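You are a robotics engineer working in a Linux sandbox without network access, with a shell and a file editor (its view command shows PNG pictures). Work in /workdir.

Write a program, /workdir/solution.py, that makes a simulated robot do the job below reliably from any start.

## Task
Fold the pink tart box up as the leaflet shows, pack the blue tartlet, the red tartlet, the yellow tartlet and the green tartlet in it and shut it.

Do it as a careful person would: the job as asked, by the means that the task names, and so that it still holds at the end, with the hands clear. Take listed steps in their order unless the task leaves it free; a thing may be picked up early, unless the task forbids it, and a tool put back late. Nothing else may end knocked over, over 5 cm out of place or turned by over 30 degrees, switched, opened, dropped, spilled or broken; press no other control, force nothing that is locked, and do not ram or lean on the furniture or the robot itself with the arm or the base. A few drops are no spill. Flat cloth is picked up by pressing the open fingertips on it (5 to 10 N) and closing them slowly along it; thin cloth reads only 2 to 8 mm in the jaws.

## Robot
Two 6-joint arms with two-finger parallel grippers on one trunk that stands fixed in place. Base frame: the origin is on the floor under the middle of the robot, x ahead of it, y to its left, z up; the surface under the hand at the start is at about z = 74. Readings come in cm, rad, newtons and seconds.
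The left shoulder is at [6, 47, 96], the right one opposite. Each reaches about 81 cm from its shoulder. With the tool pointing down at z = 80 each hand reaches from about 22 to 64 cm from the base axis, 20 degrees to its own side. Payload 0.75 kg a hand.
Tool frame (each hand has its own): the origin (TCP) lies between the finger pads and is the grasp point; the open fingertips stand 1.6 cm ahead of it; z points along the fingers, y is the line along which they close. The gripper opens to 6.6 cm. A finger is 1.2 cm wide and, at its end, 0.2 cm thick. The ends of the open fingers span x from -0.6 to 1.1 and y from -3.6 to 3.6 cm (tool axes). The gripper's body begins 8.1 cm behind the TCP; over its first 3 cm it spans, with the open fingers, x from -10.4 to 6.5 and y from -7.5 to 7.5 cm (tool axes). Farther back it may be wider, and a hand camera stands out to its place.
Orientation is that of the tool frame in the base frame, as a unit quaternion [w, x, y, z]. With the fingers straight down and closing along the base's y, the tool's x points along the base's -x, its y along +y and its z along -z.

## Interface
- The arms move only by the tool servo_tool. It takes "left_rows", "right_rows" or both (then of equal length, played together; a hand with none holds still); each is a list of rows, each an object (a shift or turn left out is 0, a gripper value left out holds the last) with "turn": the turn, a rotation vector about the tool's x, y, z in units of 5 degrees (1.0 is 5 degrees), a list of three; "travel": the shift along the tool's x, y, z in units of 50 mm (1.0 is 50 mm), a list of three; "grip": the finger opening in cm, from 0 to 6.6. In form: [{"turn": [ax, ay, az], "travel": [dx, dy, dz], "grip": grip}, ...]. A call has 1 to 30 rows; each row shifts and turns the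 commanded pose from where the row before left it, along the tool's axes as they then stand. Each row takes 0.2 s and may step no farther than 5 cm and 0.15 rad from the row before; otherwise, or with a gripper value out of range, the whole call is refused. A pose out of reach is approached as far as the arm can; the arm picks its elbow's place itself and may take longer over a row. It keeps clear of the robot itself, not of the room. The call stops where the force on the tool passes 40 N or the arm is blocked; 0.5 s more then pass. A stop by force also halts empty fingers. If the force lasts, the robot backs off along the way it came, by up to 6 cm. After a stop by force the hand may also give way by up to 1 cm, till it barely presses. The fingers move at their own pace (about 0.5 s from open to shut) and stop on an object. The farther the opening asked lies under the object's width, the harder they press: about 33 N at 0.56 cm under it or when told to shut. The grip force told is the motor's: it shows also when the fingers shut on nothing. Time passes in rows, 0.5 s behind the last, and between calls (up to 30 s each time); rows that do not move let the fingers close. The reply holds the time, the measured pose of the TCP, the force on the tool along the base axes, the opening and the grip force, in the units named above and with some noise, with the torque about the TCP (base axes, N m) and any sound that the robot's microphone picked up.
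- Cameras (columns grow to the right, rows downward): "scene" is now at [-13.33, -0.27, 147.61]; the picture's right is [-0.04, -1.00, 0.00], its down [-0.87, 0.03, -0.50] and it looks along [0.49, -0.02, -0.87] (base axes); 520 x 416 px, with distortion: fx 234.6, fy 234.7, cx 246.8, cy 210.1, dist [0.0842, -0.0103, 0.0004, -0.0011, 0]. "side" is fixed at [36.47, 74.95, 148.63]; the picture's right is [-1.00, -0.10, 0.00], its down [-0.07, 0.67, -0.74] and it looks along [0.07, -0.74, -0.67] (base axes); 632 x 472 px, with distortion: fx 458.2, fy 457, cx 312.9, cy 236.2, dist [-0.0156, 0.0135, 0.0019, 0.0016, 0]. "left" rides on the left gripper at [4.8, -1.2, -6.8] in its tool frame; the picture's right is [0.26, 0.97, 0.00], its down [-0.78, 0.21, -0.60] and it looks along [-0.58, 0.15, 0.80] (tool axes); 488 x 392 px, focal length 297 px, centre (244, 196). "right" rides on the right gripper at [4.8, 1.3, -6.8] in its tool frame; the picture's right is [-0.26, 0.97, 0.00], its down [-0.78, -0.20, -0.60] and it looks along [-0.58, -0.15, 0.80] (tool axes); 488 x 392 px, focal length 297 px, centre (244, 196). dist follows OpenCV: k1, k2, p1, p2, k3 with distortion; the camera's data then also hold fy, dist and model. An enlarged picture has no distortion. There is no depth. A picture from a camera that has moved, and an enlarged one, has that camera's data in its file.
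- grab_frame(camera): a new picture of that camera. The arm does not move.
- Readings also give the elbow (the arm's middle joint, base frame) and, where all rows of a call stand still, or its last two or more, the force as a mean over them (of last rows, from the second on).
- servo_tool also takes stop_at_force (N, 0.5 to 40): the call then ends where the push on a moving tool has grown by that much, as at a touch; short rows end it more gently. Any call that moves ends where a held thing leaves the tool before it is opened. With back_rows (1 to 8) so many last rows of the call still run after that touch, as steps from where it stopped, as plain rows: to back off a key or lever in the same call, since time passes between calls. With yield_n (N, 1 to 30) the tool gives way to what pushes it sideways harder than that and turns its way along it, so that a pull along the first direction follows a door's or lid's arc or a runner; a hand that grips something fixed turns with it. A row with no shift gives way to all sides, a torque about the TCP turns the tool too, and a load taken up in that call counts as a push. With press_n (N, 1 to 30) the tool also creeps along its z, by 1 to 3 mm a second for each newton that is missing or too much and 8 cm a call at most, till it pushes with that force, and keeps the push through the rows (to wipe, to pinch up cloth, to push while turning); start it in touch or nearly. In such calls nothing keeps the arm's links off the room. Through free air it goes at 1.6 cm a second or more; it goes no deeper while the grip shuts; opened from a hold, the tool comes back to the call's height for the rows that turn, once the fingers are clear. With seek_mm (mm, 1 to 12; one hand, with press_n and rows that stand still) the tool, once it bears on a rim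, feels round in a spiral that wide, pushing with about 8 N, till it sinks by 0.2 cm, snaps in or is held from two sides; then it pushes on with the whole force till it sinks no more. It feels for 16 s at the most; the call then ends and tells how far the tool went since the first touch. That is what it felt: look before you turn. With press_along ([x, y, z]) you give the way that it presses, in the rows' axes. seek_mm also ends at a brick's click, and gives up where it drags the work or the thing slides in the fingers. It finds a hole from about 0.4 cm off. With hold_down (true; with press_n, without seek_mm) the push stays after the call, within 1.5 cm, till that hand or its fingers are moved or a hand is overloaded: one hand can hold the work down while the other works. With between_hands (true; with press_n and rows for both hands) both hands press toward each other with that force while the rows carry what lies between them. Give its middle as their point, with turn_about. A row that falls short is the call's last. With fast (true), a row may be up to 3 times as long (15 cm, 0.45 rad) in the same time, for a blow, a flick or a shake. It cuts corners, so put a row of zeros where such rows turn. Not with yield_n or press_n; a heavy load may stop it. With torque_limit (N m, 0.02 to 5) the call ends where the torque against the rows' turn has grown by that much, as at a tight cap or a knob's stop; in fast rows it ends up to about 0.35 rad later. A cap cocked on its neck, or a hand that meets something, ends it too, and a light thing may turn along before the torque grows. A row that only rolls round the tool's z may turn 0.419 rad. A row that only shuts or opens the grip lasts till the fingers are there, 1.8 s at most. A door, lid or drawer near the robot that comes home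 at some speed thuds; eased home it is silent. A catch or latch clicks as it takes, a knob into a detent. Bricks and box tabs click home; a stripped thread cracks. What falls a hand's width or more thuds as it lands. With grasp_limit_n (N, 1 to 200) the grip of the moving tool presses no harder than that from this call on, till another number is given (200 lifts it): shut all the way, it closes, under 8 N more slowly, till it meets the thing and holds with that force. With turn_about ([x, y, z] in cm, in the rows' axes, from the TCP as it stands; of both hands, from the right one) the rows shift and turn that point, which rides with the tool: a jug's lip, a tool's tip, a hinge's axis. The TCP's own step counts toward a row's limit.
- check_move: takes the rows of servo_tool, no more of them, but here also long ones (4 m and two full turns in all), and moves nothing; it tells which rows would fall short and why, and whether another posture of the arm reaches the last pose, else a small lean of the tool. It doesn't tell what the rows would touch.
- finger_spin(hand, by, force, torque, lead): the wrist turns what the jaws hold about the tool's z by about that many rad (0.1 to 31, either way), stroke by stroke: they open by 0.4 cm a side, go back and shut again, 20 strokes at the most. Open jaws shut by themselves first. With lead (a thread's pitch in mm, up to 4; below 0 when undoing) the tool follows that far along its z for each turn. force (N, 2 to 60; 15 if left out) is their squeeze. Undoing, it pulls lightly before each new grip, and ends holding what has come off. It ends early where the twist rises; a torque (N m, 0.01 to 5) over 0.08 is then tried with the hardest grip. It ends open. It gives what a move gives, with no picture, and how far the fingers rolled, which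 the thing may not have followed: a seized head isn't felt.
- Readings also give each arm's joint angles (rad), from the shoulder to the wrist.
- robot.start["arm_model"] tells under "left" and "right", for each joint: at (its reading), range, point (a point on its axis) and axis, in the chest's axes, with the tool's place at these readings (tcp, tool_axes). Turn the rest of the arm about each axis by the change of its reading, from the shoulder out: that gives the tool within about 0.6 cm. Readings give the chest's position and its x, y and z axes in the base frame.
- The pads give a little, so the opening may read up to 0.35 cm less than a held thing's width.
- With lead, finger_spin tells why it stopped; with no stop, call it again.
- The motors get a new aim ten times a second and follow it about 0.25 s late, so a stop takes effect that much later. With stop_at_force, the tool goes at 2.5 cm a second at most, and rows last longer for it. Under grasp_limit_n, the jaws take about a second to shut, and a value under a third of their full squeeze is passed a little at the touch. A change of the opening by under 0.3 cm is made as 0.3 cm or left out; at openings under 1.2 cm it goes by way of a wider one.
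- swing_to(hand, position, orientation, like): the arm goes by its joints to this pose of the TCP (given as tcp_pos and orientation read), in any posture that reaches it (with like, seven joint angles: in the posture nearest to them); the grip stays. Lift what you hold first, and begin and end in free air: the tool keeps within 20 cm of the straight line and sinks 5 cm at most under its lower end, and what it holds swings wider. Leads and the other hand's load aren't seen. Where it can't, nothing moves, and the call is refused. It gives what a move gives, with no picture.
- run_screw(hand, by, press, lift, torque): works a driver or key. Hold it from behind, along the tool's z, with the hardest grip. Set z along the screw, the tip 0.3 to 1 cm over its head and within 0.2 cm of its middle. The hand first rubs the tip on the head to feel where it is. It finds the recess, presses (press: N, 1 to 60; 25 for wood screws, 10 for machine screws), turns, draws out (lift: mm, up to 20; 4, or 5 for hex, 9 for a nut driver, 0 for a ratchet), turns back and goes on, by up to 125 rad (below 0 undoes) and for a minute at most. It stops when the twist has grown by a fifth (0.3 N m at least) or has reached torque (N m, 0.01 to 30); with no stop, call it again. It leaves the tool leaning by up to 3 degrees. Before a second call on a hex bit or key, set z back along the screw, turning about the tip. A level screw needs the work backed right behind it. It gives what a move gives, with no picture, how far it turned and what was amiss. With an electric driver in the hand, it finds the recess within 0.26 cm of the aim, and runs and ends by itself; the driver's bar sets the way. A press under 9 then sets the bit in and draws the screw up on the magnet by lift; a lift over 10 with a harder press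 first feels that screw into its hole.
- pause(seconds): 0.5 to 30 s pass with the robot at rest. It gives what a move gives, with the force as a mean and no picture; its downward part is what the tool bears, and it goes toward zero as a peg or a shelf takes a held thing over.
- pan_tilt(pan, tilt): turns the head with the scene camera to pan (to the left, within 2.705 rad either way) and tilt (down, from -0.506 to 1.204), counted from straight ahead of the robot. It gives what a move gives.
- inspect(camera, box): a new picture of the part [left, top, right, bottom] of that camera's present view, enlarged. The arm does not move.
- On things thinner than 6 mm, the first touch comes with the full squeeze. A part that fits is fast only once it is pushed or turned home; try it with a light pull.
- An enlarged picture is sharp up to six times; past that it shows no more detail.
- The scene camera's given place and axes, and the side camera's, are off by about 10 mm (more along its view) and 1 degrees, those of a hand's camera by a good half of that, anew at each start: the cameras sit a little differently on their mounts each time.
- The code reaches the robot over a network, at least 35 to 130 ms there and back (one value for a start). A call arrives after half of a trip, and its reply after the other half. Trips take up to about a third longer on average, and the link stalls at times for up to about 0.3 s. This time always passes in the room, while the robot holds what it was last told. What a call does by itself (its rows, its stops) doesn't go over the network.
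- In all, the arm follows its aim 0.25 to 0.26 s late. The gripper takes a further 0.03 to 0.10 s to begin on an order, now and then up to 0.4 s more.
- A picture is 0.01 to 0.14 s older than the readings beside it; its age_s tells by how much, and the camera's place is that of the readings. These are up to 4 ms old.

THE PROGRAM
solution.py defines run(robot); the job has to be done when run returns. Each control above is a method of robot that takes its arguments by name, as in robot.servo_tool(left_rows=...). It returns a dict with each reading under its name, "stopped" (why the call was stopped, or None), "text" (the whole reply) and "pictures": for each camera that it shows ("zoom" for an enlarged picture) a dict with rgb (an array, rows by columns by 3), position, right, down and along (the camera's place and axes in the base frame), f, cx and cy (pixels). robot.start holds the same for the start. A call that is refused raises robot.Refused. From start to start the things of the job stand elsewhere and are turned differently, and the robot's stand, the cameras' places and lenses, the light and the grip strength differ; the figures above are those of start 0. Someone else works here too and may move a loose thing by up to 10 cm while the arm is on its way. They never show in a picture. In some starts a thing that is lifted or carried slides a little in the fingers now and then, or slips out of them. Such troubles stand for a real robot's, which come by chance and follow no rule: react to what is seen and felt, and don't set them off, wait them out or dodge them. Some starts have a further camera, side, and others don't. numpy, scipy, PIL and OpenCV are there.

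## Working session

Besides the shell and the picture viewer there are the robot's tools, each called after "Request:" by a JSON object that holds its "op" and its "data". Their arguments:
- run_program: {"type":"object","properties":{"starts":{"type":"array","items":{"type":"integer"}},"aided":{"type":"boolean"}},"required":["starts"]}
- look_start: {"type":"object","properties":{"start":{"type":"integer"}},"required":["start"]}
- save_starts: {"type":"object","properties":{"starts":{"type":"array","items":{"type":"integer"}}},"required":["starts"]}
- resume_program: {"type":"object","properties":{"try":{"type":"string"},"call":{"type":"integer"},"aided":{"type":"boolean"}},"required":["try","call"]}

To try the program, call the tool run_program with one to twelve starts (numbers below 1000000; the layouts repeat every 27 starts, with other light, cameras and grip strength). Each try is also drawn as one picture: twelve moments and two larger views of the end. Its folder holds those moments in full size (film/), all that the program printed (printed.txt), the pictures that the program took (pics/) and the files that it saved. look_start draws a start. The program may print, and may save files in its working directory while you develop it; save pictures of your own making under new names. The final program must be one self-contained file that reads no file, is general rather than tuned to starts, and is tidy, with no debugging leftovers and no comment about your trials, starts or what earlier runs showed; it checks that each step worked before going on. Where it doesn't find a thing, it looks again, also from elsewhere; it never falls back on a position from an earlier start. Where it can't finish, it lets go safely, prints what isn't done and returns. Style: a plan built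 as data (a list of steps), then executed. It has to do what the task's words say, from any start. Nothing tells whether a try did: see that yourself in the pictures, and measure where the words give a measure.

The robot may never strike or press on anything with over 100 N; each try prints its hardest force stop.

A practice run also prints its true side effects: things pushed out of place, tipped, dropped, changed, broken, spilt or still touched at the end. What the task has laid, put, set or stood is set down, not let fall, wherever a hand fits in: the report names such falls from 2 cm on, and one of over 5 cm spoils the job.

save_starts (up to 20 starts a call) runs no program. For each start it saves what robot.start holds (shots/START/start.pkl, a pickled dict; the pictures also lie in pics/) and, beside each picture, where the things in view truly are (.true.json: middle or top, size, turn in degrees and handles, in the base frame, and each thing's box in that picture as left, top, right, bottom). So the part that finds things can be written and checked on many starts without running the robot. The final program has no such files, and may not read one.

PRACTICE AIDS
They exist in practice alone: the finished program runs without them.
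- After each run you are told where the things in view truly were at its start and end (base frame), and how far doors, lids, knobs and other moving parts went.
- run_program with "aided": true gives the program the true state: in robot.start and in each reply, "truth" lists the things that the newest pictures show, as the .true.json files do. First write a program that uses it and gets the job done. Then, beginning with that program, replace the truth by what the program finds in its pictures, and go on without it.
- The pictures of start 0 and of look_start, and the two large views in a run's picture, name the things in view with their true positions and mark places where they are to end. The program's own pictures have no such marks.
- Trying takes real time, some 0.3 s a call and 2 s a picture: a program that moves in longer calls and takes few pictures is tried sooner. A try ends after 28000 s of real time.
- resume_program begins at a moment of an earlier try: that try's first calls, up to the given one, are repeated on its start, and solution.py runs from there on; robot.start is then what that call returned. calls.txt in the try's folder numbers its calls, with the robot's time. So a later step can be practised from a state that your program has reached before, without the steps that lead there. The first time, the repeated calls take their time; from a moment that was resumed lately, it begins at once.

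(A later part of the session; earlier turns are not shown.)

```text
truly, parts that move: pink tart box back wall turns from 90 (shut) to 0 (open) degrees: -0 at the start, -0.2 to 90.5 on the way, 88 at the end; pink tart box lid turns from 90 (shut) to 0 (open) degrees: 0 at the start, -0.4 to 94.5 on the way, 94.5 at the end; pink tart box left back ear turns from 90 (shut) to 0 (open) degrees: 0 at the start, -49.8 to 155.1 on the way, 89.7 at the end; pink tart box left lid wing turns from 90 (shut) to 0 (open) degrees: 0 at the start, 0 to 160 on the way, 89.2 at the end; pink tart box right back ear turns from 90 (shut) to 0 (open) degrees: 0 at the start, -68 to 156.9 on the way, 89.7 at the end; pink tart box inner wall turns from 90 (shut) to 0 (open) degrees: -0 at the start, -0 to 135.1 on the way, 89.1 at the end; pink tart box wall top turns from 90 (shut) to 0 (open) degrees: -0 at the start, -1.8 to 91.6 on the way, 90.2 at the end; pink tart box right lid wing turns from 90 (shut) to 0 (open) degrees: 0 at the start, 0 to 167.7 on the way, 97.3 at the end
The box is folded, packed and shut.

start 1025: the program ran to its end; ended at 1364 s after 606 calls; force stops 0; side effects: none; picture: runs/071_start1025/film.png
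truly, at the start (base frame, cm): pink tart box middle [39.4, 11.4, 74.1], turned 36.0 degrees; blue tartlet middle [31.2, 47.2, 75.4], turned 12.0 degrees; pink tart box inside top [39.3, 11.6, 74.3], turned 36.0 degrees; red tartlet middle [58.6, 40.0, 75.4], turned -155.0 degrees; yellow tartlet middle [52.4, -21.8, 75.4], turned 158.0 degrees; green tartlet middle [43.4, -23.7, 75.4], turned -108.0 degrees; pink tart box left front ear middle [36.8, -3.7, 74.1], turned to -0.0 degrees (shut 90.0, open 0.0); pink tart box left side middle [30.5, 5.0, 74.1], turned to -0.0 degrees (shut 90.0, open 0.0); pink tart box front wall middle [45.8, 2.5, 74.1], turned to -0.0 degrees (shut 90.0, open 0.0); pink tart box wall top middle [47.7, -0.1, 74.1], turned to -0.0 degrees (shut 90.0, open 0.0); pink tart box inner wall middle [49.6, -2.6, 74.1], turned to -0.0 degrees (shut 90.0, open 0.0); pink tart box back wall middle [32.9, 20.4, 74.1], turned to -0.0 degrees (shut 90.0, open 0.0); pink tart box left back ear middle [24.2, 13.7, 74.1], turned to 0.0 degrees (shut 90.0, open 0.0); pink tart box right back ear middle [42.0, 26.6, 74.1], turned to 0.0 degrees (shut 90.0, open 0.0); pink tart box lid middle [26.7, 28.9, 74.1], turned to -0.0 degrees (shut 90.0, open 0.0); pink tart box right front ear middle [54.6, 9.2, 74.1], turned to -0.0 degrees (shut 90.0, open 0.0)
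truly, at the end (base frame, cm): pink tart box middle [40.2, -2.8, 74.1], turned 2.0 degrees; blue tartlet middle [37.2, -4.9, 75.7], turned 90.0 degrees; pink tart box inside top [40.2, -2.6, 74.3], turned 2.0 degrees; red tartlet middle [43.3, -5.1, 75.7], turned 168.0 degrees; yellow tartlet middle [36.9, 1.3, 75.7], turned -101.0 degrees; green tartlet middle [42.8, 1.3, 75.7], turned -135.0 degrees; pink tart box wall top middle [40.5, -10.6, 79.8], turned to 93.0 degrees (shut 90.0, open 0.0); pink tart box left front ear middle [35.3, -10.8, 77.0], turned to 89.6 degrees (shut 90.0, open 0.0); pink tart box front wall middle [40.6, -11.0, 77.0], turned to 89.5 degrees (shut 90.0, open 0.0); pink tart box inner wall middle [40.5, -10.2, 77.0], turned to 86.3 degrees (shut 90.0, open 0.0); pink tart box lid flap middle [40.5, -9.8, 77.0], turned to 86.2 degrees (shut 90.0, open 0.0); pink tart box left back ear middle [34.7, 4.8, 77.0], turned to 90.1 degrees (shut 90.0, open 0.0); pink tart box back wall middle [39.9, 5.5, 77.0], turned to 87.9 degrees (shut 90.0, open 0.0); pink tart box right back ear middle [45.1, 5.3, 77.0], turned to 89.8 degrees (shut 90.0, open 0.0); pink tart box left side middle [32.1, -3.1, 77.0], turned to 89.9 degrees (shut 90.0, open 0.0)
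truly, parts that move: pink tart box left front ear turns from 90 (shut) to 0 (open) degrees: -0 at the start, -63.7 to 157.9 on the way, 89.6 at the end; pink tart box left side turns from 90 (shut) to 0 (open) degrees: -0 at the start, -0 to 156.4 on the way, 89.9 at the end; pink tart box front wall turns from 90 (shut) to 0 (open) degrees: -0 at the start, -0.2 to 90.5 on the way, 89.5 at the end; pink tart box wall top turns from 90 (shut) to 0 (open) degrees: -0 at the start, -3 to 94.3 on the way, 93 at the end; pink tart box inner wall turns from 90 (shut) to 0 (open) degrees: -0 at the start, -0 to 134.6 on the way, 86.3 at the end; pink tart box back wall turns from 90 (shut) to 0 (open) degrees: -0 at the start, -0.7 to 90.5 on the way, 87.9 at the end; pink tart box left back ear turns from 90 (shut) to 0 (open) degrees: 0 at the start, -63.6 to 153.7 on the way, 90.1 at the end; pink tart box right back ear turns from 90 (shut) to 0 (open) degrees: 0 at the start, -73.2 to 155 on the way, 89.8 at the end
The box is folded, packed and shut.

start 1026: the program ran to its end; ended at 1363 s after 635 calls; force stops 1, the hardest at 46 N; side effects: none; picture: runs/071_start1026/film.png
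truly, at the start (base frame, cm): pink tart box middle [41.4, -17.4, 74.1], turned -6.0 degrees; blue tartlet middle [41.5, 23.2, 75.4], turned -20.0 degrees; pink tart box inside top [41.4, -17.2, 74.3], turned -6.0 degrees; red tartlet middle [43.9, 36.4, 75.4], turned 59.0 degrees; yellow tartlet middle [28.6, -50.3, 75.4], turned -179.0 degrees; green tartlet middle [59.4, -36.7, 75.4], turned -41.0 degrees; pink tart box right front ear middle [51.3, -29.2, 74.1], turned to -0.0 degrees (shut 90.0, open 0.0); pink tart box inner wall middle [39.7, -34.7, 74.1], turned to -0.0 degrees (shut 90.0, open 0.0); pink tart box wall top middle [40.0, -31.5, 74.1], turned to -0.0 degrees (shut 90.0, open 0.0); pink tart box front wall middle [40.3, -28.4, 74.1], turned to -0.0 degrees (shut 90.0, open 0.0); pink tart box right side middle [52.4, -18.5, 74.1], turned to -0.0 degrees (shut 90.0, open 0.0); pink tart box left front ear middle [29.4, -27.0, 74.1], turned to -0.0 degrees (shut 90.0, open 0.0); pink tart box left lid wing middle [33.7, 5.4, 74.1], turned to 0.0 degrees (shut 90.0, open 0.0); pink tart box left back ear middle [31.5, -5.6, 74.1], turned to 0.0 degrees (shut 90.0, open 0.0); pink tart box lid middle [43.5, 4.0, 74.1], turned to 0.0 degrees (shut 90.0, open 0.0); pink tart box left side middle [30.4, -16.3, 74.1], turned to -0.0 degrees (shut 90.0, open 0.0)
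truly, at the end (base frame, cm): pink tart box middle [40.6, -2.4, 74.1], turned 3.0 degrees; blue tartlet middle [37.4, -4.3, 75.7], turned -55.0 degrees; pink tart box inside top [40.6, -2.2, 74.3], turned 3.0 degrees; red tartlet middle [43.8, -4.1, 75.7], turned -9.0 degrees; yellow tartlet middle [37.3, 1.3, 75.7], turned -138.0 degrees; green tartlet middle [43.7, 1.8, 75.7], turned 3.0 degrees; pink tart box wall top middle [40.9, -10.3, 79.8], turned to 92.4 degrees (shut 90.0, open 0.0); pink tart box left front ear middle [35.7, -10.5, 77.0], turned to 89.6 degrees (shut 90.0, open 0.0); pink tart box front wall middle [41.0, -10.6, 77.0], turned to 89.5 degrees (shut 90.0, open 0.0); pink tart box inner wall middle [40.9, -9.9, 77.0], turned to 86.9 degrees (shut 90.0, open 0.0); pink tart box lid flap middle [40.9, -9.4, 76.9], turned to 85.8 degrees (shut 90.0, open 0.0); pink tart box right front ear middle [46.2, -10.0, 77.0], turned to 89.6 degrees (shut 90.0, open 0.0); pink tart box left back ear middle [35.0, 5.2, 77.0], turned to 90.1 degrees (shut 90.0, open 0.0); pink tart box back wall middle [40.2, 5.8, 77.0], turned to 88.0 degrees (shut 90.0, open 0.0); pink tart box right back ear middle [45.5, 5.6, 77.0], turned to 89.7 degrees (shut 90.0, open 0.0)
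truly, parts that move: pink tart box right front ear turns from 90 (shut) to 0 (open) degrees: -0 at the start, -71.3 to 153.6 on the way, 89.6 at the end; pink tart box inner wall turns from 90 (shut) to 0 (open) degrees: -0 at the start, -0 to 131.3 on the way, 86.9 at the end; pink tart box wall top turns from 90 (shut) to 0 (open) degrees: -0 at the start, -2.6 to 94.2 on the way, 92.4 at the end; pink tart box front wall turns from 90 (shut) to 0 (open) degrees: -0 at the start, -0.2 to 90.5 on the way, 89.5 at the end; pink tart box right side turns from 90 (shut) to 0 (open) degrees: -0 at the start, -0 to 158.8 on the way, 89.7 at the end; pink tart box left front ear turns from 90 (shut) to 0 (open) degrees: -0 at the start, -60.6 to 153.3 on the way, 89.6 at the end; pink tart box left lid wing turns from 90 (shut) to 0 (open) degrees: 0 at the start, 0 to 161.8 on the way, 89.4 at the end; pink tart box left back ear turns from 90 (shut) to 0 (open) degrees: 0 at the start, -60.5 to 154.2 on the way, 90.1 at the end
The box is folded, packed and shut.

start 1027: the program ran to its end; ended at 1312 s after 586 calls; force stops 0; side effects: none; picture: runs/071_start1027/film.png
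truly, at the start (base frame, cm): pink tart box middle [40.1, -1.3, 74.1], turned -14.0 degrees; blue tartlet middle [33.7, 50.8, 75.4], turned -109.0 degrees; pink tart box inside top [40.1, -1.1, 74.3], turned -14.0 degrees; red tartlet middle [49.9, 40.7, 75.4], turned -149.0 degrees; yellow tartlet middle [58.0, -27.2, 75.4], turned -144.0 degrees; green tartlet middle [35.5, -32.6, 75.4], turned -6.0 degrees; pink tart box front wall middle [37.4, -12.0, 74.1], turned to -0.0 degrees (shut 90.0, open 0.0); pink tart box wall top middle [36.7, -15.1, 74.1], turned to -0.0 degrees (shut 90.0, open 0.0); pink tart box left front ear middle [26.8, -9.1, 74.1], turned to -0.0 degrees (shut 90.0, open 0.0); pink tart box inner wall middle [35.9, -18.1, 74.1], turned to -0.0 degrees (shut 90.0, open 0.0); pink tart box left side middle [29.4, 1.4, 74.1], turned to -0.0 degrees (shut 90.0, open 0.0); pink tart box right front ear middle [48.2, -14.4, 74.1], turned to -0.0 degrees (shut 90.0, open 0.0); pink tart box right side middle [50.8, -3.9, 74.1], turned to -0.0 degrees (shut 90.0, open 0.0); pink tart box left lid wing middle [35.7, 22.3, 74.1], turned to 0.0 degrees (shut 90.0, open 0.0); pink tart box back wall middle [42.7, 9.4, 74.1], turned to -0.0 degrees (shut 90.0, open 0.0); pink tart box lid middle [45.3, 19.6, 74.1], turned to 0.0 degrees (shut 90.0, open 0.0)
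truly, at the end (base frame, cm): pink tart box middle [39.5, -3.2, 74.1], turned 3.0 degrees; blue tartlet middle [42.8, -5.0, 75.7], turned 141.0 degrees; pink tart box inside top [39.5, -3.1, 74.3], turned 3.0 degrees; red tartlet middle [36.3, -5.4, 75.7], turned 22.0 degrees; yellow tartlet middle [35.9, 1.1, 75.7], turned -35.0 degrees; green tartlet middle [42.1, 1.3, 75.7], turned -12.0 degrees; pink tart box wall top middle [39.9, -11.1, 79.8], turned to 92.7 degrees (shut 90.0, open 0.0); pink tart box left front ear middle [34.7, -11.3, 77.0], turned to 89.6 degrees (shut 90.0, open 0.0); pink tart box front wall middle [39.9, -11.4, 77.0], turned to 89.5 degrees (shut 90.0, open 0.0); pink tart box inner wall middle [39.9, -10.7, 77.0], turned to 86.6 degrees (shut 90.0, open 0.0); pink tart box lid flap middle [39.9, -10.3, 77.2], turned to 86.8 degrees (shut 90.0, open 0.0); pink tart box right front ear middle [45.1, -10.8, 77.0], turned to 89.6 degrees (shut 90.0, open 0.0); pink tart box left side middle [31.4, -3.6, 77.0], turned to 89.9 degrees (shut 90.0, open 0.0); pink tart box left lid wing middle [31.8, -3.2, 77.5], turned to 88.8 degrees (shut 90.0, open 0.0); pink tart box lid middle [39.5, -2.5, 79.7], turned to 93.0 degrees (shut 90.0, open 0.0); pink tart box back wall middle [39.1, 5.0, 77.0], turned to 87.9 degrees (shut 90.0, open 0.0)
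truly, parts that move: pink tart box front wall turns from 90 (shut) to 0 (open) degrees: -0 at the start, -0.2 to 90.6 on the way, 89.5 at the end; pink tart box wall top turns from 90 (shut) to 0 (open) degrees: -0 at the start, -2.6 to 94.1 on the way, 92.7 at the end; pink tart box left front ear turns from 90 (shut) to 0 (open) degrees: -0 at the start, -66.1 to 157.4 on the way, 89.6 at the end; pink tart box inner wall turns from 90 (shut) to 0 (open) degrees: -0 at the start, -0 to 138 on the way, 86.6 at the end; pink tart box left side turns from 90 (shut) to 0 (open) degrees: -0 at the start, -0 to 157.3 on the way, 89.9 at the end; pink tart box right front ear turns from 90 (shut) to 0 (open) degrees: -0 at the start, -69 to 154.4 on the way, 89.6 at the end; pink tart box right side turns from 90 (shut) to 0 (open) degrees: -0 at the start, -0 to 158.1 on the way, 90.4 at the end; pink tart box left lid wing turns from 90 (shut) to 0 (open) degrees: 0 at the start, 0 to 161.9 on the way, 88.8 at the end
The box is folded, packed and shut.

start 1028: the program ran to its end; ended at 1349 s after 627 calls; force stops 0; side effects: none; picture: runs/071_start1028/film.png
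truly, at the start (base frame, cm): pink tart box middle [45.0, 8.9, 74.1], turned -35.0 degrees; blue tartlet middle [37.8, 38.3, 75.4], turned 127.0 degrees; pink tart box inside top [45.1, 9.1, 74.3], turned -35.0 degrees; red tartlet middle [56.2, 46.1, 75.4], turned -152.0 degrees; yellow tartlet middle [32.4, -28.7, 75.4], turned -178.0 degrees; green tartlet middle [47.2, -22.0, 75.4], turned -22.0 degrees; pink tart box left back ear middle [42.2, 24.0, 74.1], turned to 0.0 degrees (shut 90.0, open 0.0); pink tart box left side middle [36.0, 15.2, 74.1], turned to -0.0 degrees (shut 90.0, open 0.0); pink tart box left lid wing middle [49.4, 32.5, 74.1], turned to 0.0 degrees (shut 90.0, open 0.0); pink tart box back wall middle [51.3, 18.0, 74.1], turned to -0.0 degrees (shut 90.0, open 0.0); pink tart box lid middle [57.4, 26.6, 74.1], turned to 0.0 degrees (shut 90.0, open 0.0); pink tart box left front ear middle [29.9, 6.4, 74.1], turned to -0.0 degrees (shut 90.0, open 0.0); pink tart box inner wall middle [35.1, -5.3, 74.1], turned to -0.0 degrees (shut 90.0, open 0.0); pink tart box wall top middle [36.9, -2.7, 74.1], turned to -0.0 degrees (shut 90.0, open 0.0); pink tart box front wall middle [38.7, -0.1, 74.1], turned to -0.0 degrees (shut 90.0, open 0.0); pink tart box right back ear middle [60.2, 11.5, 74.1], turned to 0.0 degrees (shut 90.0, open 0.0)
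truly, at the end (base frame, cm): pink tart box middle [39.3, -3.3, 74.1], turned 2.0 degrees; blue tartlet middle [36.0, -5.4, 75.7], turned 81.0 degrees; pink tart box inside top [39.3, -3.1, 74.3], turned 2.0 degrees; red tartlet middle [42.8, -5.6, 75.7], turned 163.0 degrees; yellow tartlet middle [35.9, 1.0, 75.7], turned -114.0 degrees; green tartlet middle [42.3, 1.6, 75.7], turned 1.0 degrees; pink tart box wall top middle [39.6, -11.2, 79.8], turned to 92.3 degrees (shut 90.0, open 0.0); pink tart box left front ear middle [34.4, -11.3, 77.0], turned to 89.6 degrees (shut 90.0, open 0.0); pink tart box front wall middle [39.6, -11.5, 77.0], turned to 89.5 degrees (shut 90.0, open 0.0); pink tart box inner wall middle [39.6, -10.8, 77.0], turned to 87.0 degrees (shut 90.0, open 0.0); pink tart box lid flap middle [39.6, -10.3, 76.8], turned to 85.6 degrees (shut 90.0, open 0.0); pink tart box right front ear middle [44.8, -10.9, 77.0], turned to 89.6 degrees (shut 90.0, open 0.0); pink tart box back wall middle [39.0, 4.9, 77.0], turned to 88.0 degrees (shut 90.0, open 0.0); pink tart box left back ear middle [33.8, 4.3, 77.0], turned to 90.4 degrees (shut 90.0, open 0.0); pink tart box right back ear middle [44.2, 4.7, 77.0], turned to 90.4 degrees (shut 90.0, open 0.0); pink tart box left side middle [31.1, -3.6, 77.0], turned to 90.0 degrees (shut 90.0, open 0.0)
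truly, parts that move: pink tart box left back ear turns from 90 (shut) to 0 (open) degrees: 0 at the start, -60.7 to 154.1 on the way, 90.4 at the end; pink tart box left side turns from 90 (shut) to 0 (open) degrees: -0 at the start, -0 to 155.7 on the way, 90 at the end; pink tart box left lid wing turns from 90 (shut) to 0 (open) degrees: 0 at the start, 0 to 160.4 on the way, 89.9 at the end; pink tart box back wall turns from 90 (shut) to 0 (open) degrees: -0 at the start, -1.1 to 90.5 on the way, 88 at the end; pink tart box lid turns from 90 (shut) to 0 (open) degrees: 0 at the start, -0.4 to 94.3 on the way, 94.3 at the end; pink tart box left front ear turns from 90 (shut) to 0 (open) degrees: -0 at the start, -60.7 to 157.5 on the way, 89.6 at the end; pink tart box inner wall turns from 90 (shut) to 0 (open) degrees: -0 at the start, -0.1 to 136.7 on the way, 87 at the end; pink tart box wall top turns from 90 (shut) to 0 (open) degrees: -0 at the start, -2.4 to 94.1 on the way, 92.3 at the end
The box is folded, packed and shut.

start 1029: the program ran to its end; ended at 1291 s after 595 calls; force stops 0; side effects: none; picture: runs/071_start1029/film.png
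truly, at the start (base frame, cm): pink tart box middle [45.4, -3.6, 74.1], turned 6.0 degrees; blue tartlet middle [52.4, 38.6, 75.4], turned -179.0 degrees; pink tart box inside top [45.4, -3.4, 74.3], turned 6.0 degrees; red tartlet middle [63.2, 35.9, 75.4], turned 110.0 degrees; yellow tartlet middle [67.1, -30.7, 75.4], turned -153.0 degrees; green tartlet middle [35.6, -34.9, 75.4], turned 57.0 degrees; pink tart box left front ear middle [35.7, -15.4, 74.1], turned to -0.0 degrees (shut 90.0, open 0.0); pink tart box left back ear middle [33.4, 6.0, 74.1], turned to 0.0 degrees (shut 90.0, open 0.0); pink tart box left lid wing middle [33.2, 17.1, 74.1], turned to 0.0 degrees (shut 90.0, open 0.0); pink tart box left side middle [34.5, -4.7, 74.1], turned to -0.0 degrees (shut 90.0, open 0.0); pink tart box front wall middle [46.6, -14.5, 74.1], turned to -0.0 degrees (shut 90.0, open 0.0); pink tart box wall top middle [47.0, -17.7, 74.1], turned to -0.0 degrees (shut 90.0, open 0.0); pink tart box inner wall middle [47.3, -20.8, 74.1], turned to -0.0 degrees (shut 90.0, open 0.0); pink tart box back wall middle [44.3, 7.4, 74.1], turned to -0.0 degrees (shut 90.0, open 0.0); pink tart box lid middle [43.1, 17.8, 74.1], turned to 0.0 degrees (shut 90.0, open 0.0); pink tart box lid flap middle [42.0, 27.8, 74.1], turned to 0.0 degrees (shut 90.0, open 0.0)
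truly, at the end (base frame, cm): pink tart box middle [39.4, -3.8, 74.1], turned 0.0 degrees; blue tartlet middle [42.8, -5.0, 75.7], turned 115.0 degrees; pink tart box inside top [39.4, -3.6, 74.3], turned 0.0 degrees; red tartlet middle [36.6, -5.7, 75.7], turned 89.0 degrees; yellow tartlet middle [42.5, 0.6, 75.7], turned -107.0 degrees; pink tart box wall top middle [39.4, -11.6, 79.8], turned to 92.8 degrees (shut 90.0, open 0.0); pink tart box left front ear middle [34.1, -11.6, 77.0], turned to 89.6 degrees (shut 90.0, open 0.0); pink tart box front wall middle [39.4, -12.0, 77.0], turned to 89.5 degrees (shut 90.0, open 0.0); pink tart box inner wall middle [39.4, -11.2, 77.0], turned to 86.5 degrees (shut 90.0, open 0.0); pink tart box lid flap middle [39.4, -10.8, 76.8], turned to 85.3 degrees (shut 90.0, open 0.0); pink tart box right front ear middle [44.6, -11.6, 77.0], turned to 89.6 degrees (shut 90.0, open 0.0); pink tart box left side middle [31.2, -3.7, 77.0], turned to 89.8 degrees (shut 90.0, open 0.0); pink tart box lid middle [39.4, -3.1, 79.5], turned to 94.5 degrees (shut 90.0, open 0.0); pink tart box left lid wing middle [31.7, -3.3, 77.3], turned to 89.2 degrees (shut 90.0, open 0.0); pink tart box left back ear middle [34.2, 4.1, 77.0], turned to 90.0 degrees (shut 90.0, open 0.0); pink tart box back wall middle [39.4, 4.5, 77.0], turned to 88.0 degrees (shut 90.0, open 0.0)
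truly, parts that move: pink tart box left front ear turns from 90 (shut) to 0 (open) degrees: -0 at the start, -57.1 to 154.2 on the way, 89.6 at the end; pink tart box left back ear turns from 90 (shut) to 0 (open) degrees: 0 at the start, -57 to 154.6 on the way, 90 at the end; pink tart box left lid wing turns from 90 (shut) to 0 (open) degrees: 0 at the start, 0 to 163 on the way, 89.2 at the end; pink tart box left side turns from 90 (shut) to 0 (open) degrees: -0 at the start, -0 to 154.3 on the way, 89.8 at the end; pink tart box front wall turns from 90 (shut) to 0 (open) degrees: -0 at the start, -0.1 to 90.5 on the way, 89.5 at the end; pink tart box wall top turns from 90 (shut) to 0 (open) degrees: -0 at the start, -2.8 to 94.6 on the way, 92.8 at the end; pink tart box inner wall turns from 90 (shut) to 0 (open) degrees: -0 at the start, -0 to 126.5 on the way, 86.5 at the end; pink tart box back wall turns from 90 (shut) to 0 (open) degrees: -0 at the start, -1.4 to 90.5 on the way, 88 at the end
The box is folded, packed and shut.

start 1030: the program ran to its end; ended at 1169 s after 539 calls; force stops 0; side effects: none; picture: runs/071_start1030/film.png
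truly, at the start (base frame, cm): pink tart box middle [39.1, -6.8, 74.1], turned 12.0 degrees; blue tartlet middle [36.4, 34.4, 75.4], turned 40.0 degrees; pink tart box inside top [39.1, -6.7, 74.3], turned 12.0 degrees; red tartlet middle [64.5, 27.6, 75.4], turned 126.0 degrees; yellow tartlet middle [31.5, -34.9, 75.4], turned 177.0 degrees; green tartlet middle [60.1, -18.1, 75.4], turned -158.0 degrees; pink tart box lid middle [34.5, 14.2, 74.1], turned to 0.0 degrees (shut 90.0, open 0.0); pink tart box lid flap middle [32.4, 24.0, 74.1], turned to 0.0 degrees (shut 90.0, open 0.0); pink tart box right lid wing middle [44.1, 16.7, 74.1], turned to 0.0 degrees (shut 90.0, open 0.0); pink tart box left lid wing middle [24.8, 12.4, 74.1], turned to 0.0 degrees (shut 90.0, open 0.0); pink tart box back wall middle [36.8, 3.9, 74.1], turned to -0.0 degrees (shut 90.0, open 0.0); pink tart box left side middle [28.4, -9.2, 74.1], turned to -0.0 degrees (shut 90.0, open 0.0); pink tart box right back ear middle [47.6, 6.0, 74.1], turned to 0.0 degrees (shut 90.0, open 0.0); pink tart box left front ear middle [30.7, -19.7, 74.1], turned to -0.0 degrees (shut 90.0, open 0.0); pink tart box front wall middle [41.5, -17.6, 74.1], turned to -0.0 degrees (shut 90.0, open 0.0); pink tart box wall top middle [42.2, -20.7, 74.1], turned to -0.0 degrees (shut 90.0, open 0.0)
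truly, at the end (base frame, cm): pink tart box middle [40.0, -4.7, 74.1], turned 0.0 degrees; blue tartlet middle [43.0, -6.4, 75.7], turned -44.0 degrees; red tartlet middle [36.7, -6.5, 75.7], turned 123.0 degrees; yellow tartlet middle [43.2, -0.2, 75.7], turned 165.0 degrees; green tartlet middle [36.5, -0.1, 75.7], turned -48.0 degrees; pink tart box wall top middle [40.0, -12.5, 79.8], turned to 92.8 degrees (shut 90.0, open 0.0); pink tart box left front ear middle [34.8, -12.6, 77.0], turned to 89.6 degrees (shut 90.0, open 0.0); pink tart box front wall middle [40.0, -12.9, 77.0], turned to 89.5 degrees (shut 90.0, open 0.0); pink tart box inner wall middle [40.0, -12.2, 77.0], turned to 86.4 degrees (shut 90.0, open 0.0); pink tart box lid flap middle [40.0, -11.7, 76.8], turned to 85.3 degrees (shut 90.0, open 0.0); pink tart box right front ear middle [45.3, -12.5, 77.0], turned to 89.6 degrees (shut 90.0, open 0.0); pink tart box left side middle [31.8, -4.7, 77.0], turned to 89.7 degrees (shut 90.0, open 0.0); pink tart box left lid wing middle [32.3, -4.3, 77.3], turned to 90.5 degrees (shut 90.0, open 0.0); pink tart box lid middle [40.0, -4.0, 79.5], turned to 94.5 degrees (shut 90.0, open 0.0); pink tart box left back ear middle [34.8, 3.1, 77.0], turned to 90.0 degrees (shut 90.0, open 0.0); pink tart box back wall middle [40.0, 3.6, 77.0], turned to 88.0 degrees (shut 90.0, open 0.0)
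truly, parts that move: pink tart box lid turns from 90 (shut) to 0 (open) degrees: 0 at the start, -0.4 to 94.5 on the way, 94.5 at the end; pink tart box lid flap turns from 90 (shut) to 0 (open) degrees: 0 at the start, -31.7 to 131.8 on the way, 85.3 at the end; pink tart box right lid wing turns from 90 (shut) to 0 (open) degrees: 0 at the start, 0 to 169.3 on the way, 99.5 at the end; pink tart box left lid wing turns from 90 (shut) to 0 (open) degrees: 0 at the start, 0 to 168 on the way, 90.5 at the end; pink tart box back wall turns from 90 (shut) to 0 (open) degrees: -0 at the start, -0.2 to 90.5 on the way, 88 at the end; pink tart box left side turns from 90 (shut) to 0 (open) degrees: -0 at the start, -0 to 152.2 on the way, 89.7 at the end; pink tart box right back ear turns from 90 (shut) to 0 (open) degrees: 0 at the start, -64 to 155.7 on the way, 89.5 at the end; pink tart box left front ear turns from 90 (shut) to 0 (open) degrees: -0 at the start, -49.1 to 155.8 on the way, 89.6 at the end
The box is folded, packed and shut.

start 1031: the program ran to its end; ended at 1166 s after 560 calls; force stops 0; side effects: none; picture: runs/071_start1031/film.png
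truly, at the start (base frame, cm): pink tart box middle [46.9, 3.8, 74.1], turned 170.0 degrees; blue tartlet middle [35.7, 35.1, 75.4], turned 0.0 degrees; pink tart box inside top [46.9, 3.6, 74.3], turned 170.0 degrees; red tartlet middle [44.4, 37.8, 75.4], turned 57.0 degrees; yellow tartlet middle [40.8, -37.3, 75.4], turned -173.0 degrees; green tartlet middle [68.9, -30.0, 75.4], turned -154.0 degrees; pink tart box right front ear middle [38.0, 16.3, 74.1], turned to -0.0 degrees (shut 90.0, open 0.0); pink tart box wall top middle [49.4, 17.8, 74.1], turned to -0.0 degrees (shut 90.0, open 0.0); pink tart box inner wall middle [50.0, 20.9, 74.1], turned to -0.0 degrees (shut 90.0, open 0.0); pink tart box front wall middle [48.9, 14.7, 74.1], turned to -0.0 degrees (shut 90.0, open 0.0); pink tart box right side middle [36.1, 5.7, 74.1], turned to -0.0 degrees (shut 90.0, open 0.0); pink tart box right lid wing middle [33.4, -16.0, 74.1], turned to 0.0 degrees (shut 90.0, open 0.0); pink tart box right back ear middle [34.2, -4.9, 74.1], turned to 0.0 degrees (shut 90.0, open 0.0); pink tart box lid middle [43.2, -17.4, 74.1], turned to 0.0 degrees (shut 90.0, open 0.0); pink tart box back wall middle [45.0, -7.0, 74.1], turned to -0.0 degrees (shut 90.0, open 0.0); pink tart box left front ear middle [59.6, 12.5, 74.1], turned to -0.0 degrees (shut 90.0, open 0.0)
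truly, at the end (base frame, cm): pink tart box middle [38.8, 2.5, 74.1], turned -179.0 degrees; blue tartlet middle [35.4, -1.6, 75.7], turned -127.0 degrees; pink tart box inside top [38.8, 2.4, 74.3], turned -179.0 degrees; red tartlet middle [41.9, -1.4, 75.7], turned 19.0 degrees; yellow tartlet middle [41.7, 4.3, 75.7], turned 173.0 degrees; green tartlet middle [35.2, 4.4, 75.7], turned -41.0 degrees; pink tart box wall top middle [38.6, 10.4, 79.8], turned to 92.1 degrees (shut 90.0, open 0.0); pink tart box right front ear middle [33.4, 10.3, 77.0], turned to 89.6 degrees (shut 90.0, open 0.0); pink tart box front wall middle [38.6, 10.7, 77.0], turned to 89.5 degrees (shut 90.0, open 0.0); pink tart box inner wall middle [38.6, 10.0, 77.0], turned to 87.1 degrees (shut 90.0, open 0.0); pink tart box lid flap middle [38.6, 9.6, 77.0], turned to 86.1 degrees (shut 90.0, open 0.0); pink tart box left front ear middle [43.8, 10.5, 77.0], turned to 89.6 degrees (shut 90.0, open 0.0); pink tart box right back ear middle [33.7, -5.4, 77.0], turned to 90.1 degrees (shut 90.0, open 0.0); pink tart box back wall middle [38.9, -5.7, 77.0], turned to 87.9 degrees (shut 90.0, open 0.0); pink tart box left back ear middle [44.1, -5.2, 77.0], turned to 89.6 degrees (shut 90.0, open 0.0)
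truly, parts that move: pink tart box right front ear turns from 90 (shut) to 0 (open) degrees: -0 at the start, -55.9 to 155.3 on the way, 89.6 at the end; pink tart box wall top turns from 90 (shut) to 0 (open) degrees: -0 at the start, -2.8 to 94.1 on the way, 92.1 at the end; pink tart box inner wall turns from 90 (shut) to 0 (open) degrees: -0 at the start, -0 to 136.5 on the way, 87.1 at the end; pink tart box front wall turns from 90 (shut) to 0 (open) degrees: -0 at the start, -0.2 to 90.6 on the way, 89.5 at the end; pink tart box right side turns from 90 (shut) to 0 (open) degrees: -0 at the start, -0 to 154.1 on the way, 90 at the end; pink tart box right lid wing turns from 90 (shut) to 0 (open) degrees: 0 at the start, 0 to 166.8 on the way, 88.3 at the end; pink tart box right back ear turns from 90 (shut) to 0 (open) degrees: 0 at the start, -55.8 to 156.2 on the way, 90.1 at the end; pink tart box lid turns from 90 (shut) to 0 (open) degrees: 0 at the start, -0.4 to 93.7 on the way, 93.7 at the end
The box is folded, packed and shut.

start 1032: the program ran to its end; ended at 1443 s after 721 calls; force stops 0; side effects: none; picture: runs/071_start1032/film.png
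truly, at the start (base frame, cm): pink tart box middle [41.7, 8.2, 74.1], turned 31.0 degrees; blue tartlet middle [44.3, 40.6, 75.4], turned 88.0 degrees; pink tart box inside top [41.6, 8.3, 74.3], turned 31.0 degrees; red tartlet middle [46.7, 50.9, 75.4], turned 143.0 degrees; yellow tartlet middle [49.5, -25.4, 75.4], turned -178.0 degrees; green tartlet middle [57.3, -12.8, 75.4], turned 0.0 degrees; pink tart box right lid wing middle [39.1, 32.0, 74.1], turned to 0.0 degrees (shut 90.0, open 0.0); pink tart box left front ear middle [37.8, -6.7, 74.1], turned to -0.0 degrees (shut 90.0, open 0.0); pink tart box lid middle [30.7, 26.7, 74.1], turned to -0.0 degrees (shut 90.0, open 0.0); pink tart box left side middle [32.2, 2.6, 74.1], turned to -0.0 degrees (shut 90.0, open 0.0); pink tart box lid flap middle [25.6, 35.3, 74.1], turned to 0.0 degrees (shut 90.0, open 0.0); pink tart box right back ear middle [45.7, 23.1, 74.1], turned to 0.0 degrees (shut 90.0, open 0.0); pink tart box front wall middle [47.4, -1.3, 74.1], turned to -0.0 degrees (shut 90.0, open 0.0); pink tart box wall top middle [49.0, -4.0, 74.1], turned to -0.0 degrees (shut 90.0, open 0.0); pink tart box inner wall middle [50.6, -6.7, 74.1], turned to -0.0 degrees (shut 90.0, open 0.0); pink tart box back wall middle [36.1, 17.7, 74.1], turned to -0.0 degrees (shut 90.0, open 0.0)
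truly, at the end (base frame, cm): pink tart box middle [33.7, -37.6, 74.3], turned 5.0 degrees; blue tartlet middle [35.1, 19.7, 75.4], turned 53.0 degrees; pink tart box inside top [33.6, -37.4, 74.4], turned 5.0 degrees; red tartlet middle [46.7, 50.9, 75.4], turned 143.0 degrees; yellow tartlet middle [49.3, -32.5, 75.4], turned 174.0 degrees; green tartlet middle [38.5, -48.2, 75.4], turned 50.0 degrees; pink tart box wall top middle [34.3, -45.3, 80.1], turned to 91.7 degrees (shut 90.0, open 0.0); pink tart box left front ear middle [29.1, -45.8, 77.3], turned to 89.6 degrees (shut 90.0, open 0.0); pink tart box inner wall middle [34.3, -45.0, 77.2], turned to 87.5 degrees (shut 90.0, open 0.0); pink tart box front wall middle [34.4, -45.7, 77.2], turned to 89.5 degrees (shut 90.0, open 0.0); pink tart box left side middle [25.5, -38.3, 77.1], turned to 89.4 degrees (shut 90.0, open 0.0); pink tart box right front ear middle [39.6, -44.9, 77.3], turned to 89.6 degrees (shut 90.0, open 0.0); pink tart box right side middle [41.8, -36.8, 77.1], turned to 89.4 degrees (shut 90.0, open 0.0); pink tart box left back ear middle [27.7, -30.2, 77.0], turned to 90.0 degrees (shut 90.0, open 0.0); pink tart box right back ear middle [38.2, -29.4, 77.0], turned to 91.3 degrees (shut 90.0, open 0.0); pink tart box back wall middle [32.7, -26.6, 74.2], turned to 1.8 degrees (shut 90.0, open 0.0)
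truly, parts that move: pink tart box right lid wing turns from 90 (shut) to 0 (open) degrees: 0 at the start, -0.1 to 162.1 on the way, 95.4 at the end; pink tart box left front ear turns from 90 (shut) to 0 (open) degrees: -0 at the start, -29.9 to 154 on the way, 89.6 at the end; pink tart box lid turns from 90 (shut) to 0 (open) degrees: -0 at the start, -0.4 to 29.4 on the way, 8.7 at the end; pink tart box left side turns from 90 (shut) to 0 (open) degrees: -0 at the start, -0 to 147.5 on the way, 89.4 at the end; pink tart box lid flap turns from 90 (shut) to 0 (open) degrees: 0 at the start, -34.4 to 100.2 on the way, 57.4 at the end; pink tart box right back ear turns from 90 (shut) to 0 (open) degrees: 0 at the start, -46.8 to 155 on the way, 91.3 at the end; pink tart box front wall turns from 90 (shut) to 0 (open) degrees: -0 at the start, -0.1 to 90.5 on the way, 89.5 at the end; pink tart box wall top turns from 90 (shut) to 0 (open) degrees: -0 at the start, -0 to 93.7 on the way, 91.7 at the end
Could not pack the blue tartlet: there is no way to pack the blue tartlet. Not done: pack the blue tartlet; pack the red tartlet; pack the yellow tartlet; pack the green tartlet; shut the lid.

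start 1033: the program ran to its end; ended at 1594 s after 729 calls; force stops 3, the hardest at 48 N; side effects: none; picture: runs/071_start1033/film.png
truly, at the start (base frame, cm): pink tart box middle [32.3, -4.8, 74.1], turned 168.0 degrees; blue tartlet middle [28.4, 22.9, 75.4], turned -155.0 degrees; pink tart box inside top [32.2, -5.0, 74.3], turned 168.0 degrees; red tartlet middle [56.6, 16.4, 75.4], turned 98.0 degrees; yellow tartlet middle [52.8, -35.3, 75.4], turned -115.0 degrees; green tartlet middle [28.9, -51.6, 75.4], turned -130.0 degrees; pink tart box wall top middle [35.2, 9.1, 74.1], turned to -0.0 degrees (shut 90.0, open 0.0); pink tart box inner wall middle [35.8, 12.2, 74.1], turned to -0.0 degrees (shut 90.0, open 0.0); pink tart box front wall middle [34.5, 6.0, 74.1], turned to -0.0 degrees (shut 90.0, open 0.0); pink tart box left lid wing middle [37.5, -28.2, 74.1], turned to 0.0 degrees (shut 90.0, open 0.0); pink tart box left back ear middle [40.8, -17.6, 74.1], turned to 0.0 degrees (shut 90.0, open 0.0); pink tart box right front ear middle [23.7, 8.0, 74.1], turned to -0.0 degrees (shut 90.0, open 0.0); pink tart box lid middle [27.9, -25.9, 74.1], turned to 0.0 degrees (shut 90.0, open 0.0); pink tart box left front ear middle [45.2, 3.5, 74.1], turned to -0.0 degrees (shut 90.0, open 0.0); pink tart box back wall middle [30.0, -15.6, 74.1], turned to -0.0 degrees (shut 90.0, open 0.0); pink tart box lid flap middle [25.8, -35.7, 74.1], turned to 0.0 degrees (shut 90.0, open 0.0)
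truly, at the end (base frame, cm): pink tart box middle [39.8, 4.2, 74.1], turned 177.0 degrees; blue tartlet middle [42.5, -0.3, 75.7], turned 158.0 degrees; pink tart box inside top [39.8, 4.1, 74.3], turned 177.0 degrees; red tartlet middle [36.2, 0.0, 75.7], turned 163.0 degrees; yellow tartlet middle [43.0, 5.7, 75.7], turned -85.0 degrees; green tartlet middle [36.9, 6.2, 75.7], turned -169.0 degrees; pink tart box wall top middle [40.2, 12.1, 79.9], turned to 90.4 degrees (shut 90.0, open 0.0); pink tart box right front ear middle [34.9, 12.3, 77.0], turned to 89.6 degrees (shut 90.0, open 0.0); pink tart box front wall middle [40.2, 12.4, 77.0], turned to 89.5 degrees (shut 90.0, open 0.0); pink tart box inner wall middle [40.2, 11.7, 77.0], turned to 88.9 degrees (shut 90.0, open 0.0); pink tart box lid flap middle [40.1, 11.2, 76.8], turned to 85.3 degrees (shut 90.0, open 0.0); pink tart box left front ear middle [45.3, 11.8, 77.0], turned to 89.6 degrees (shut 90.0, open 0.0); pink tart box right side middle [31.7, 4.6, 77.0], turned to 89.7 degrees (shut 90.0, open 0.0); pink tart box right lid wing middle [32.1, 4.1, 77.3], turned to 88.9 degrees (shut 90.0, open 0.0); pink tart box lid middle [39.8, 3.5, 79.5], turned to 94.5 degrees (shut 90.0, open 0.0); pink tart box right back ear middle [34.3, -3.4, 77.0], turned to 89.5 degrees (shut 90.0, open 0.0)
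truly, parts that move: pink tart box wall top turns from 90 (shut) to 0 (open) degrees: -0 at the start, -2.7 to 91.8 on the way, 90.4 at the end; pink tart box inner wall turns from 90 (shut) to 0 (open) degrees: -0 at the start, -0 to 138.5 on the way, 88.9 at the end; pink tart box front wall turns from 90 (shut) to 0 (open) degrees: -0 at the start, -0.2 to 90.6 on the way, 89.5 at the end; pink tart box left lid wing turns from 90 (shut) to 0 (open) degrees: 0 at the start, 0 to 167 on the way, 98.4 at the end; pink tart box left back ear turns from 90 (shut) to 0 (open) degrees: 0 at the start, -69.2 to 154.8 on the way, 89.5 at the end; pink tart box right front ear turns from 90 (shut) to 0 (open) degrees: -0 at the start, -51.2 to 159.5 on the way, 89.6 at the end; pink tart box lid turns from 90 (shut) to 0 (open) degrees: 0 at the start, -0.4 to 94.5 on the way, 94.5 at the end; pink tart box left front ear turns from 90 (shut) to 0 (open) degrees: -0 at the start, -69.2 to 158.1 on the way, 89.6 at the end
The box is folded, packed and shut.
```

View /workdir/runs/071_start1032/film.png

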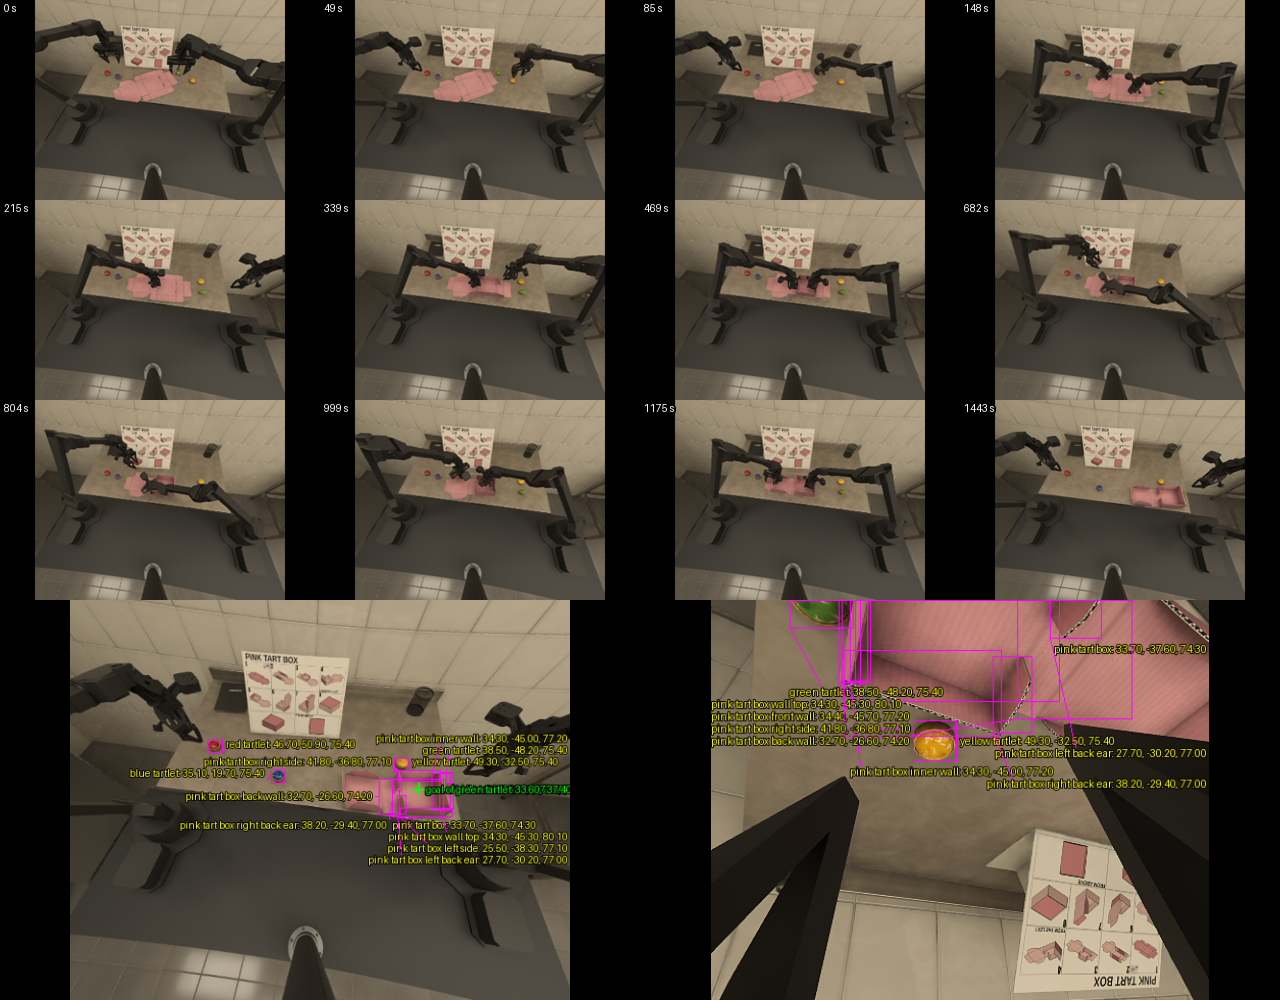

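```bash
cd /workdir; ls runs/071_start1032 runs/071_start1032/pics | head -150 | tr '\n' ' '; echo; tail -n 260 runs/071_start1032/calls.txt | cut -c1-200 | head -120
```

```text
runs/071_start1032: calls.txt film film.png pics printed.txt solution.py  runs/071_start1032/pics: 000_left.json 000_left.png 000_right.json 000_right.png 000_scene.json 000_scene.png 000_side.json 000_side.png 004_zoom.json 004_zoom.png 005_zoom.json 005_zoom.png 006_zoom.json 006_zoom.png 007_zoom.json 007_zoom.png 008_zoom.json 008_zoom.png 011_left.json 011_left.png 012_right.json 012_right.png 015_left.json 015_left.png 016_right.json 016_right.png 019_left.json 019_left.png 020_right.json 020_right.png 023_left.json 023_left.png 024_right.json 024_right.png 027_left.json 027_left.png 028_right.json 028_right.png 033_zoom.json 033_zoom.png 034_zoom.json 034_zoom.png 035_zoom.json 035_zoom.png 036_zoom.json 036_zoom.png 037_zoom.json 037_zoom.png 038_zoom.json 038_zoom.png 042_right.json 042_right.png 045_right.json 045_right.png 066_zoom.json 066_zoom.png 067_zoom.json 067_zoom.png 071_right.json 071_right.png 074_right.json 074_right.png 091_zoom.json 091_zoom.png 092_zoom.json 092_zoom.png 093_zoom.json 093_zoom.png 100_zoom.json 100_zoom.png 103_zoom.json 103_zoom.png 105_zoom.json 105_zoom.png 108_zoom.json 108_zoom.png 110_zoom.json 110_zoom.png 113_zoom.json 113_zoom.png 115_zoom.json 115_zoom.png 118_zoom.json 118_zoom.png 123_zoom.json 123_zoom.png 124_zoom.json 124_zoom.png 125_zoom.json 125_zoom.png 127_left.json 127_left.png 128_right.json 128_right.png 130_left.json 130_left.png 132_right.json 132_right.png 134_left.json 134_left.png 135_right.json 135_right.png 138_left.json 138_left.png 139_right.json 139_right.png 141_left.json 141_left.png 142_right.json 142_right.png 147_zoom.json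 147_zoom.png 148_zoom.json 148_zoom.png 149_zoom.json 149_zoom.png 150_zoom.json 150_zoom.png 154_zoom.json 154_zoom.png 157_zoom.json 157_zoom.png 172_zoom.json 172_zoom.png 185_zoom.json 185_zoom.png 186_zoom.json 186_zoom.png 203_zoom.json 203_zoom.png 216_zoom.json 216_zoom.png 217_zoom.json 217_zoom.png 218_zoom.json 218_zoom.png 234_zoom.json 234_zoom.png 235_zoom.json 235_zoom.png 252_zoom.json 
462 964.3 s inspect
463 967.3 s servo_tool
464 968.5 s servo_tool
465 970.3 s servo_tool
466 971.7 s servo_tool
467 977.5 s servo_tool
468 983.0 s servo_tool
469 983.0 s inspect
470 984.3 s inspect
471 985.8 s inspect
472 986.1 s inspect
473 990.5 s servo_tool
474 992.0 s servo_tool
475 992.8 s servo_tool
476 993.6 s servo_tool
477 994.4 s servo_tool
478 998.5 s servo_tool
479 1000.1 s servo_tool
480 1000.9 s servo_tool
481 1001.6 s servo_tool
482 1001.7 s inspect
483 1007.6 s servo_tool
484 1007.7 s inspect
485 1013.8 s servo_tool
486 1013.9 s inspect
487 1020.0 s servo_tool
488 1020.1 s inspect
489 1026.2 s servo_tool
490 1026.2 s inspect
491 1032.4 s servo_tool
492 1032.4 s inspect
493 1038.4 s servo_tool
494 1038.4 s inspect
495 1044.3 s servo_tool
496 1044.4 s inspect
497 1046.2 s servo_tool
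498 1050.0 s servo_tool
499 1053.8 s servo_tool
500 1053.9 s inspect
501 1059.4 s servo_tool
502 1060.9 s servo_tool
503 1061.7 s servo_tool
504 1062.5 s servo_tool
505 1062.5 s inspect
506 1064.6 s servo_tool
507 1064.9 s inspect
508 1071.4 s servo_tool
509 1073.3 s servo_tool
510 1074.3 s servo_tool
511 1077.3 s servo_tool
512 1078.5 s servo_tool
513 1086.7 s servo_tool
514 1088.2 s servo_tool
515 1091.3 s servo_tool
516 1096.9 s pause
517 1099.2 s servo_tool
518 1101.2 s servo_tool
519 1101.3 s inspect
520 1102.8 s servo_tool
521 1107.2 s servo_tool
522 1109.2 s pause
523 1111.3 s pause
524 1113.3 s pause
525 1115.4 s pause
526 1117.4 s servo_tool
527 1118.6 s servo_tool
528 1118.6 s inspect
529 1120.2 s inspect
530 1122.1 s servo_tool
531 1127.9 s servo_tool
532 1133.2 s servo_tool
533 1133.3 s inspect
534 1139.2 s servo_tool
535 1140.8 s servo_tool
536 1141.6 s servo_tool
537 1141.6 s inspect
538 1143.8 s servo_tool
539 1143.8 s inspect
540 1147.0 s servo_tool
541 1147.1 s inspect
542 1149.8 s servo_tool
543 1151.3 s servo_tool
544 1152.1 s servo_tool
545 1155.1 s servo_tool
546 1156.4 s servo_tool
547 1164.6 s servo_tool
548 1166.1 s servo_tool
549 1169.3 s servo_tool
550 1174.8 s pause
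551 1177.2 s servo_tool
552 1179.0 s servo_tool
553 1181.2 s servo_tool
554 1183.7 s servo_tool
555 1185.7 s servo_tool
556 1192.3 s servo_tool
557 1192.3 s inspect
558 1204.5 s servo_tool
559 1207.3 s servo_tool
560 1223.9 s pause
561 1226.5 s servo_tool
562 1228.6 s servo_tool
563 1229.6 s servo_tool
564 1232.4 s servo_tool
565 1232.5 s inspect
566 1237.8 s inspect
567 1241.1 s servo_tool
568 1246.8 s servo_tool
569 1246.8 s inspect
570 1247.1 s inspect
571 1250.6 s servo_tool
572 1251.8 s servo_tool
573 1251.8 s grab_frame
574 1253.1 s servo_tool
575 1253.9 s servo_tool
576 1254.0 s grab_frame
577 1255.7 s servo_tool
578 1258.7 s servo_tool
579 1260.0 s servo_tool
580 1263.8 s servo_tool
581 1267.4 s servo_tool
```

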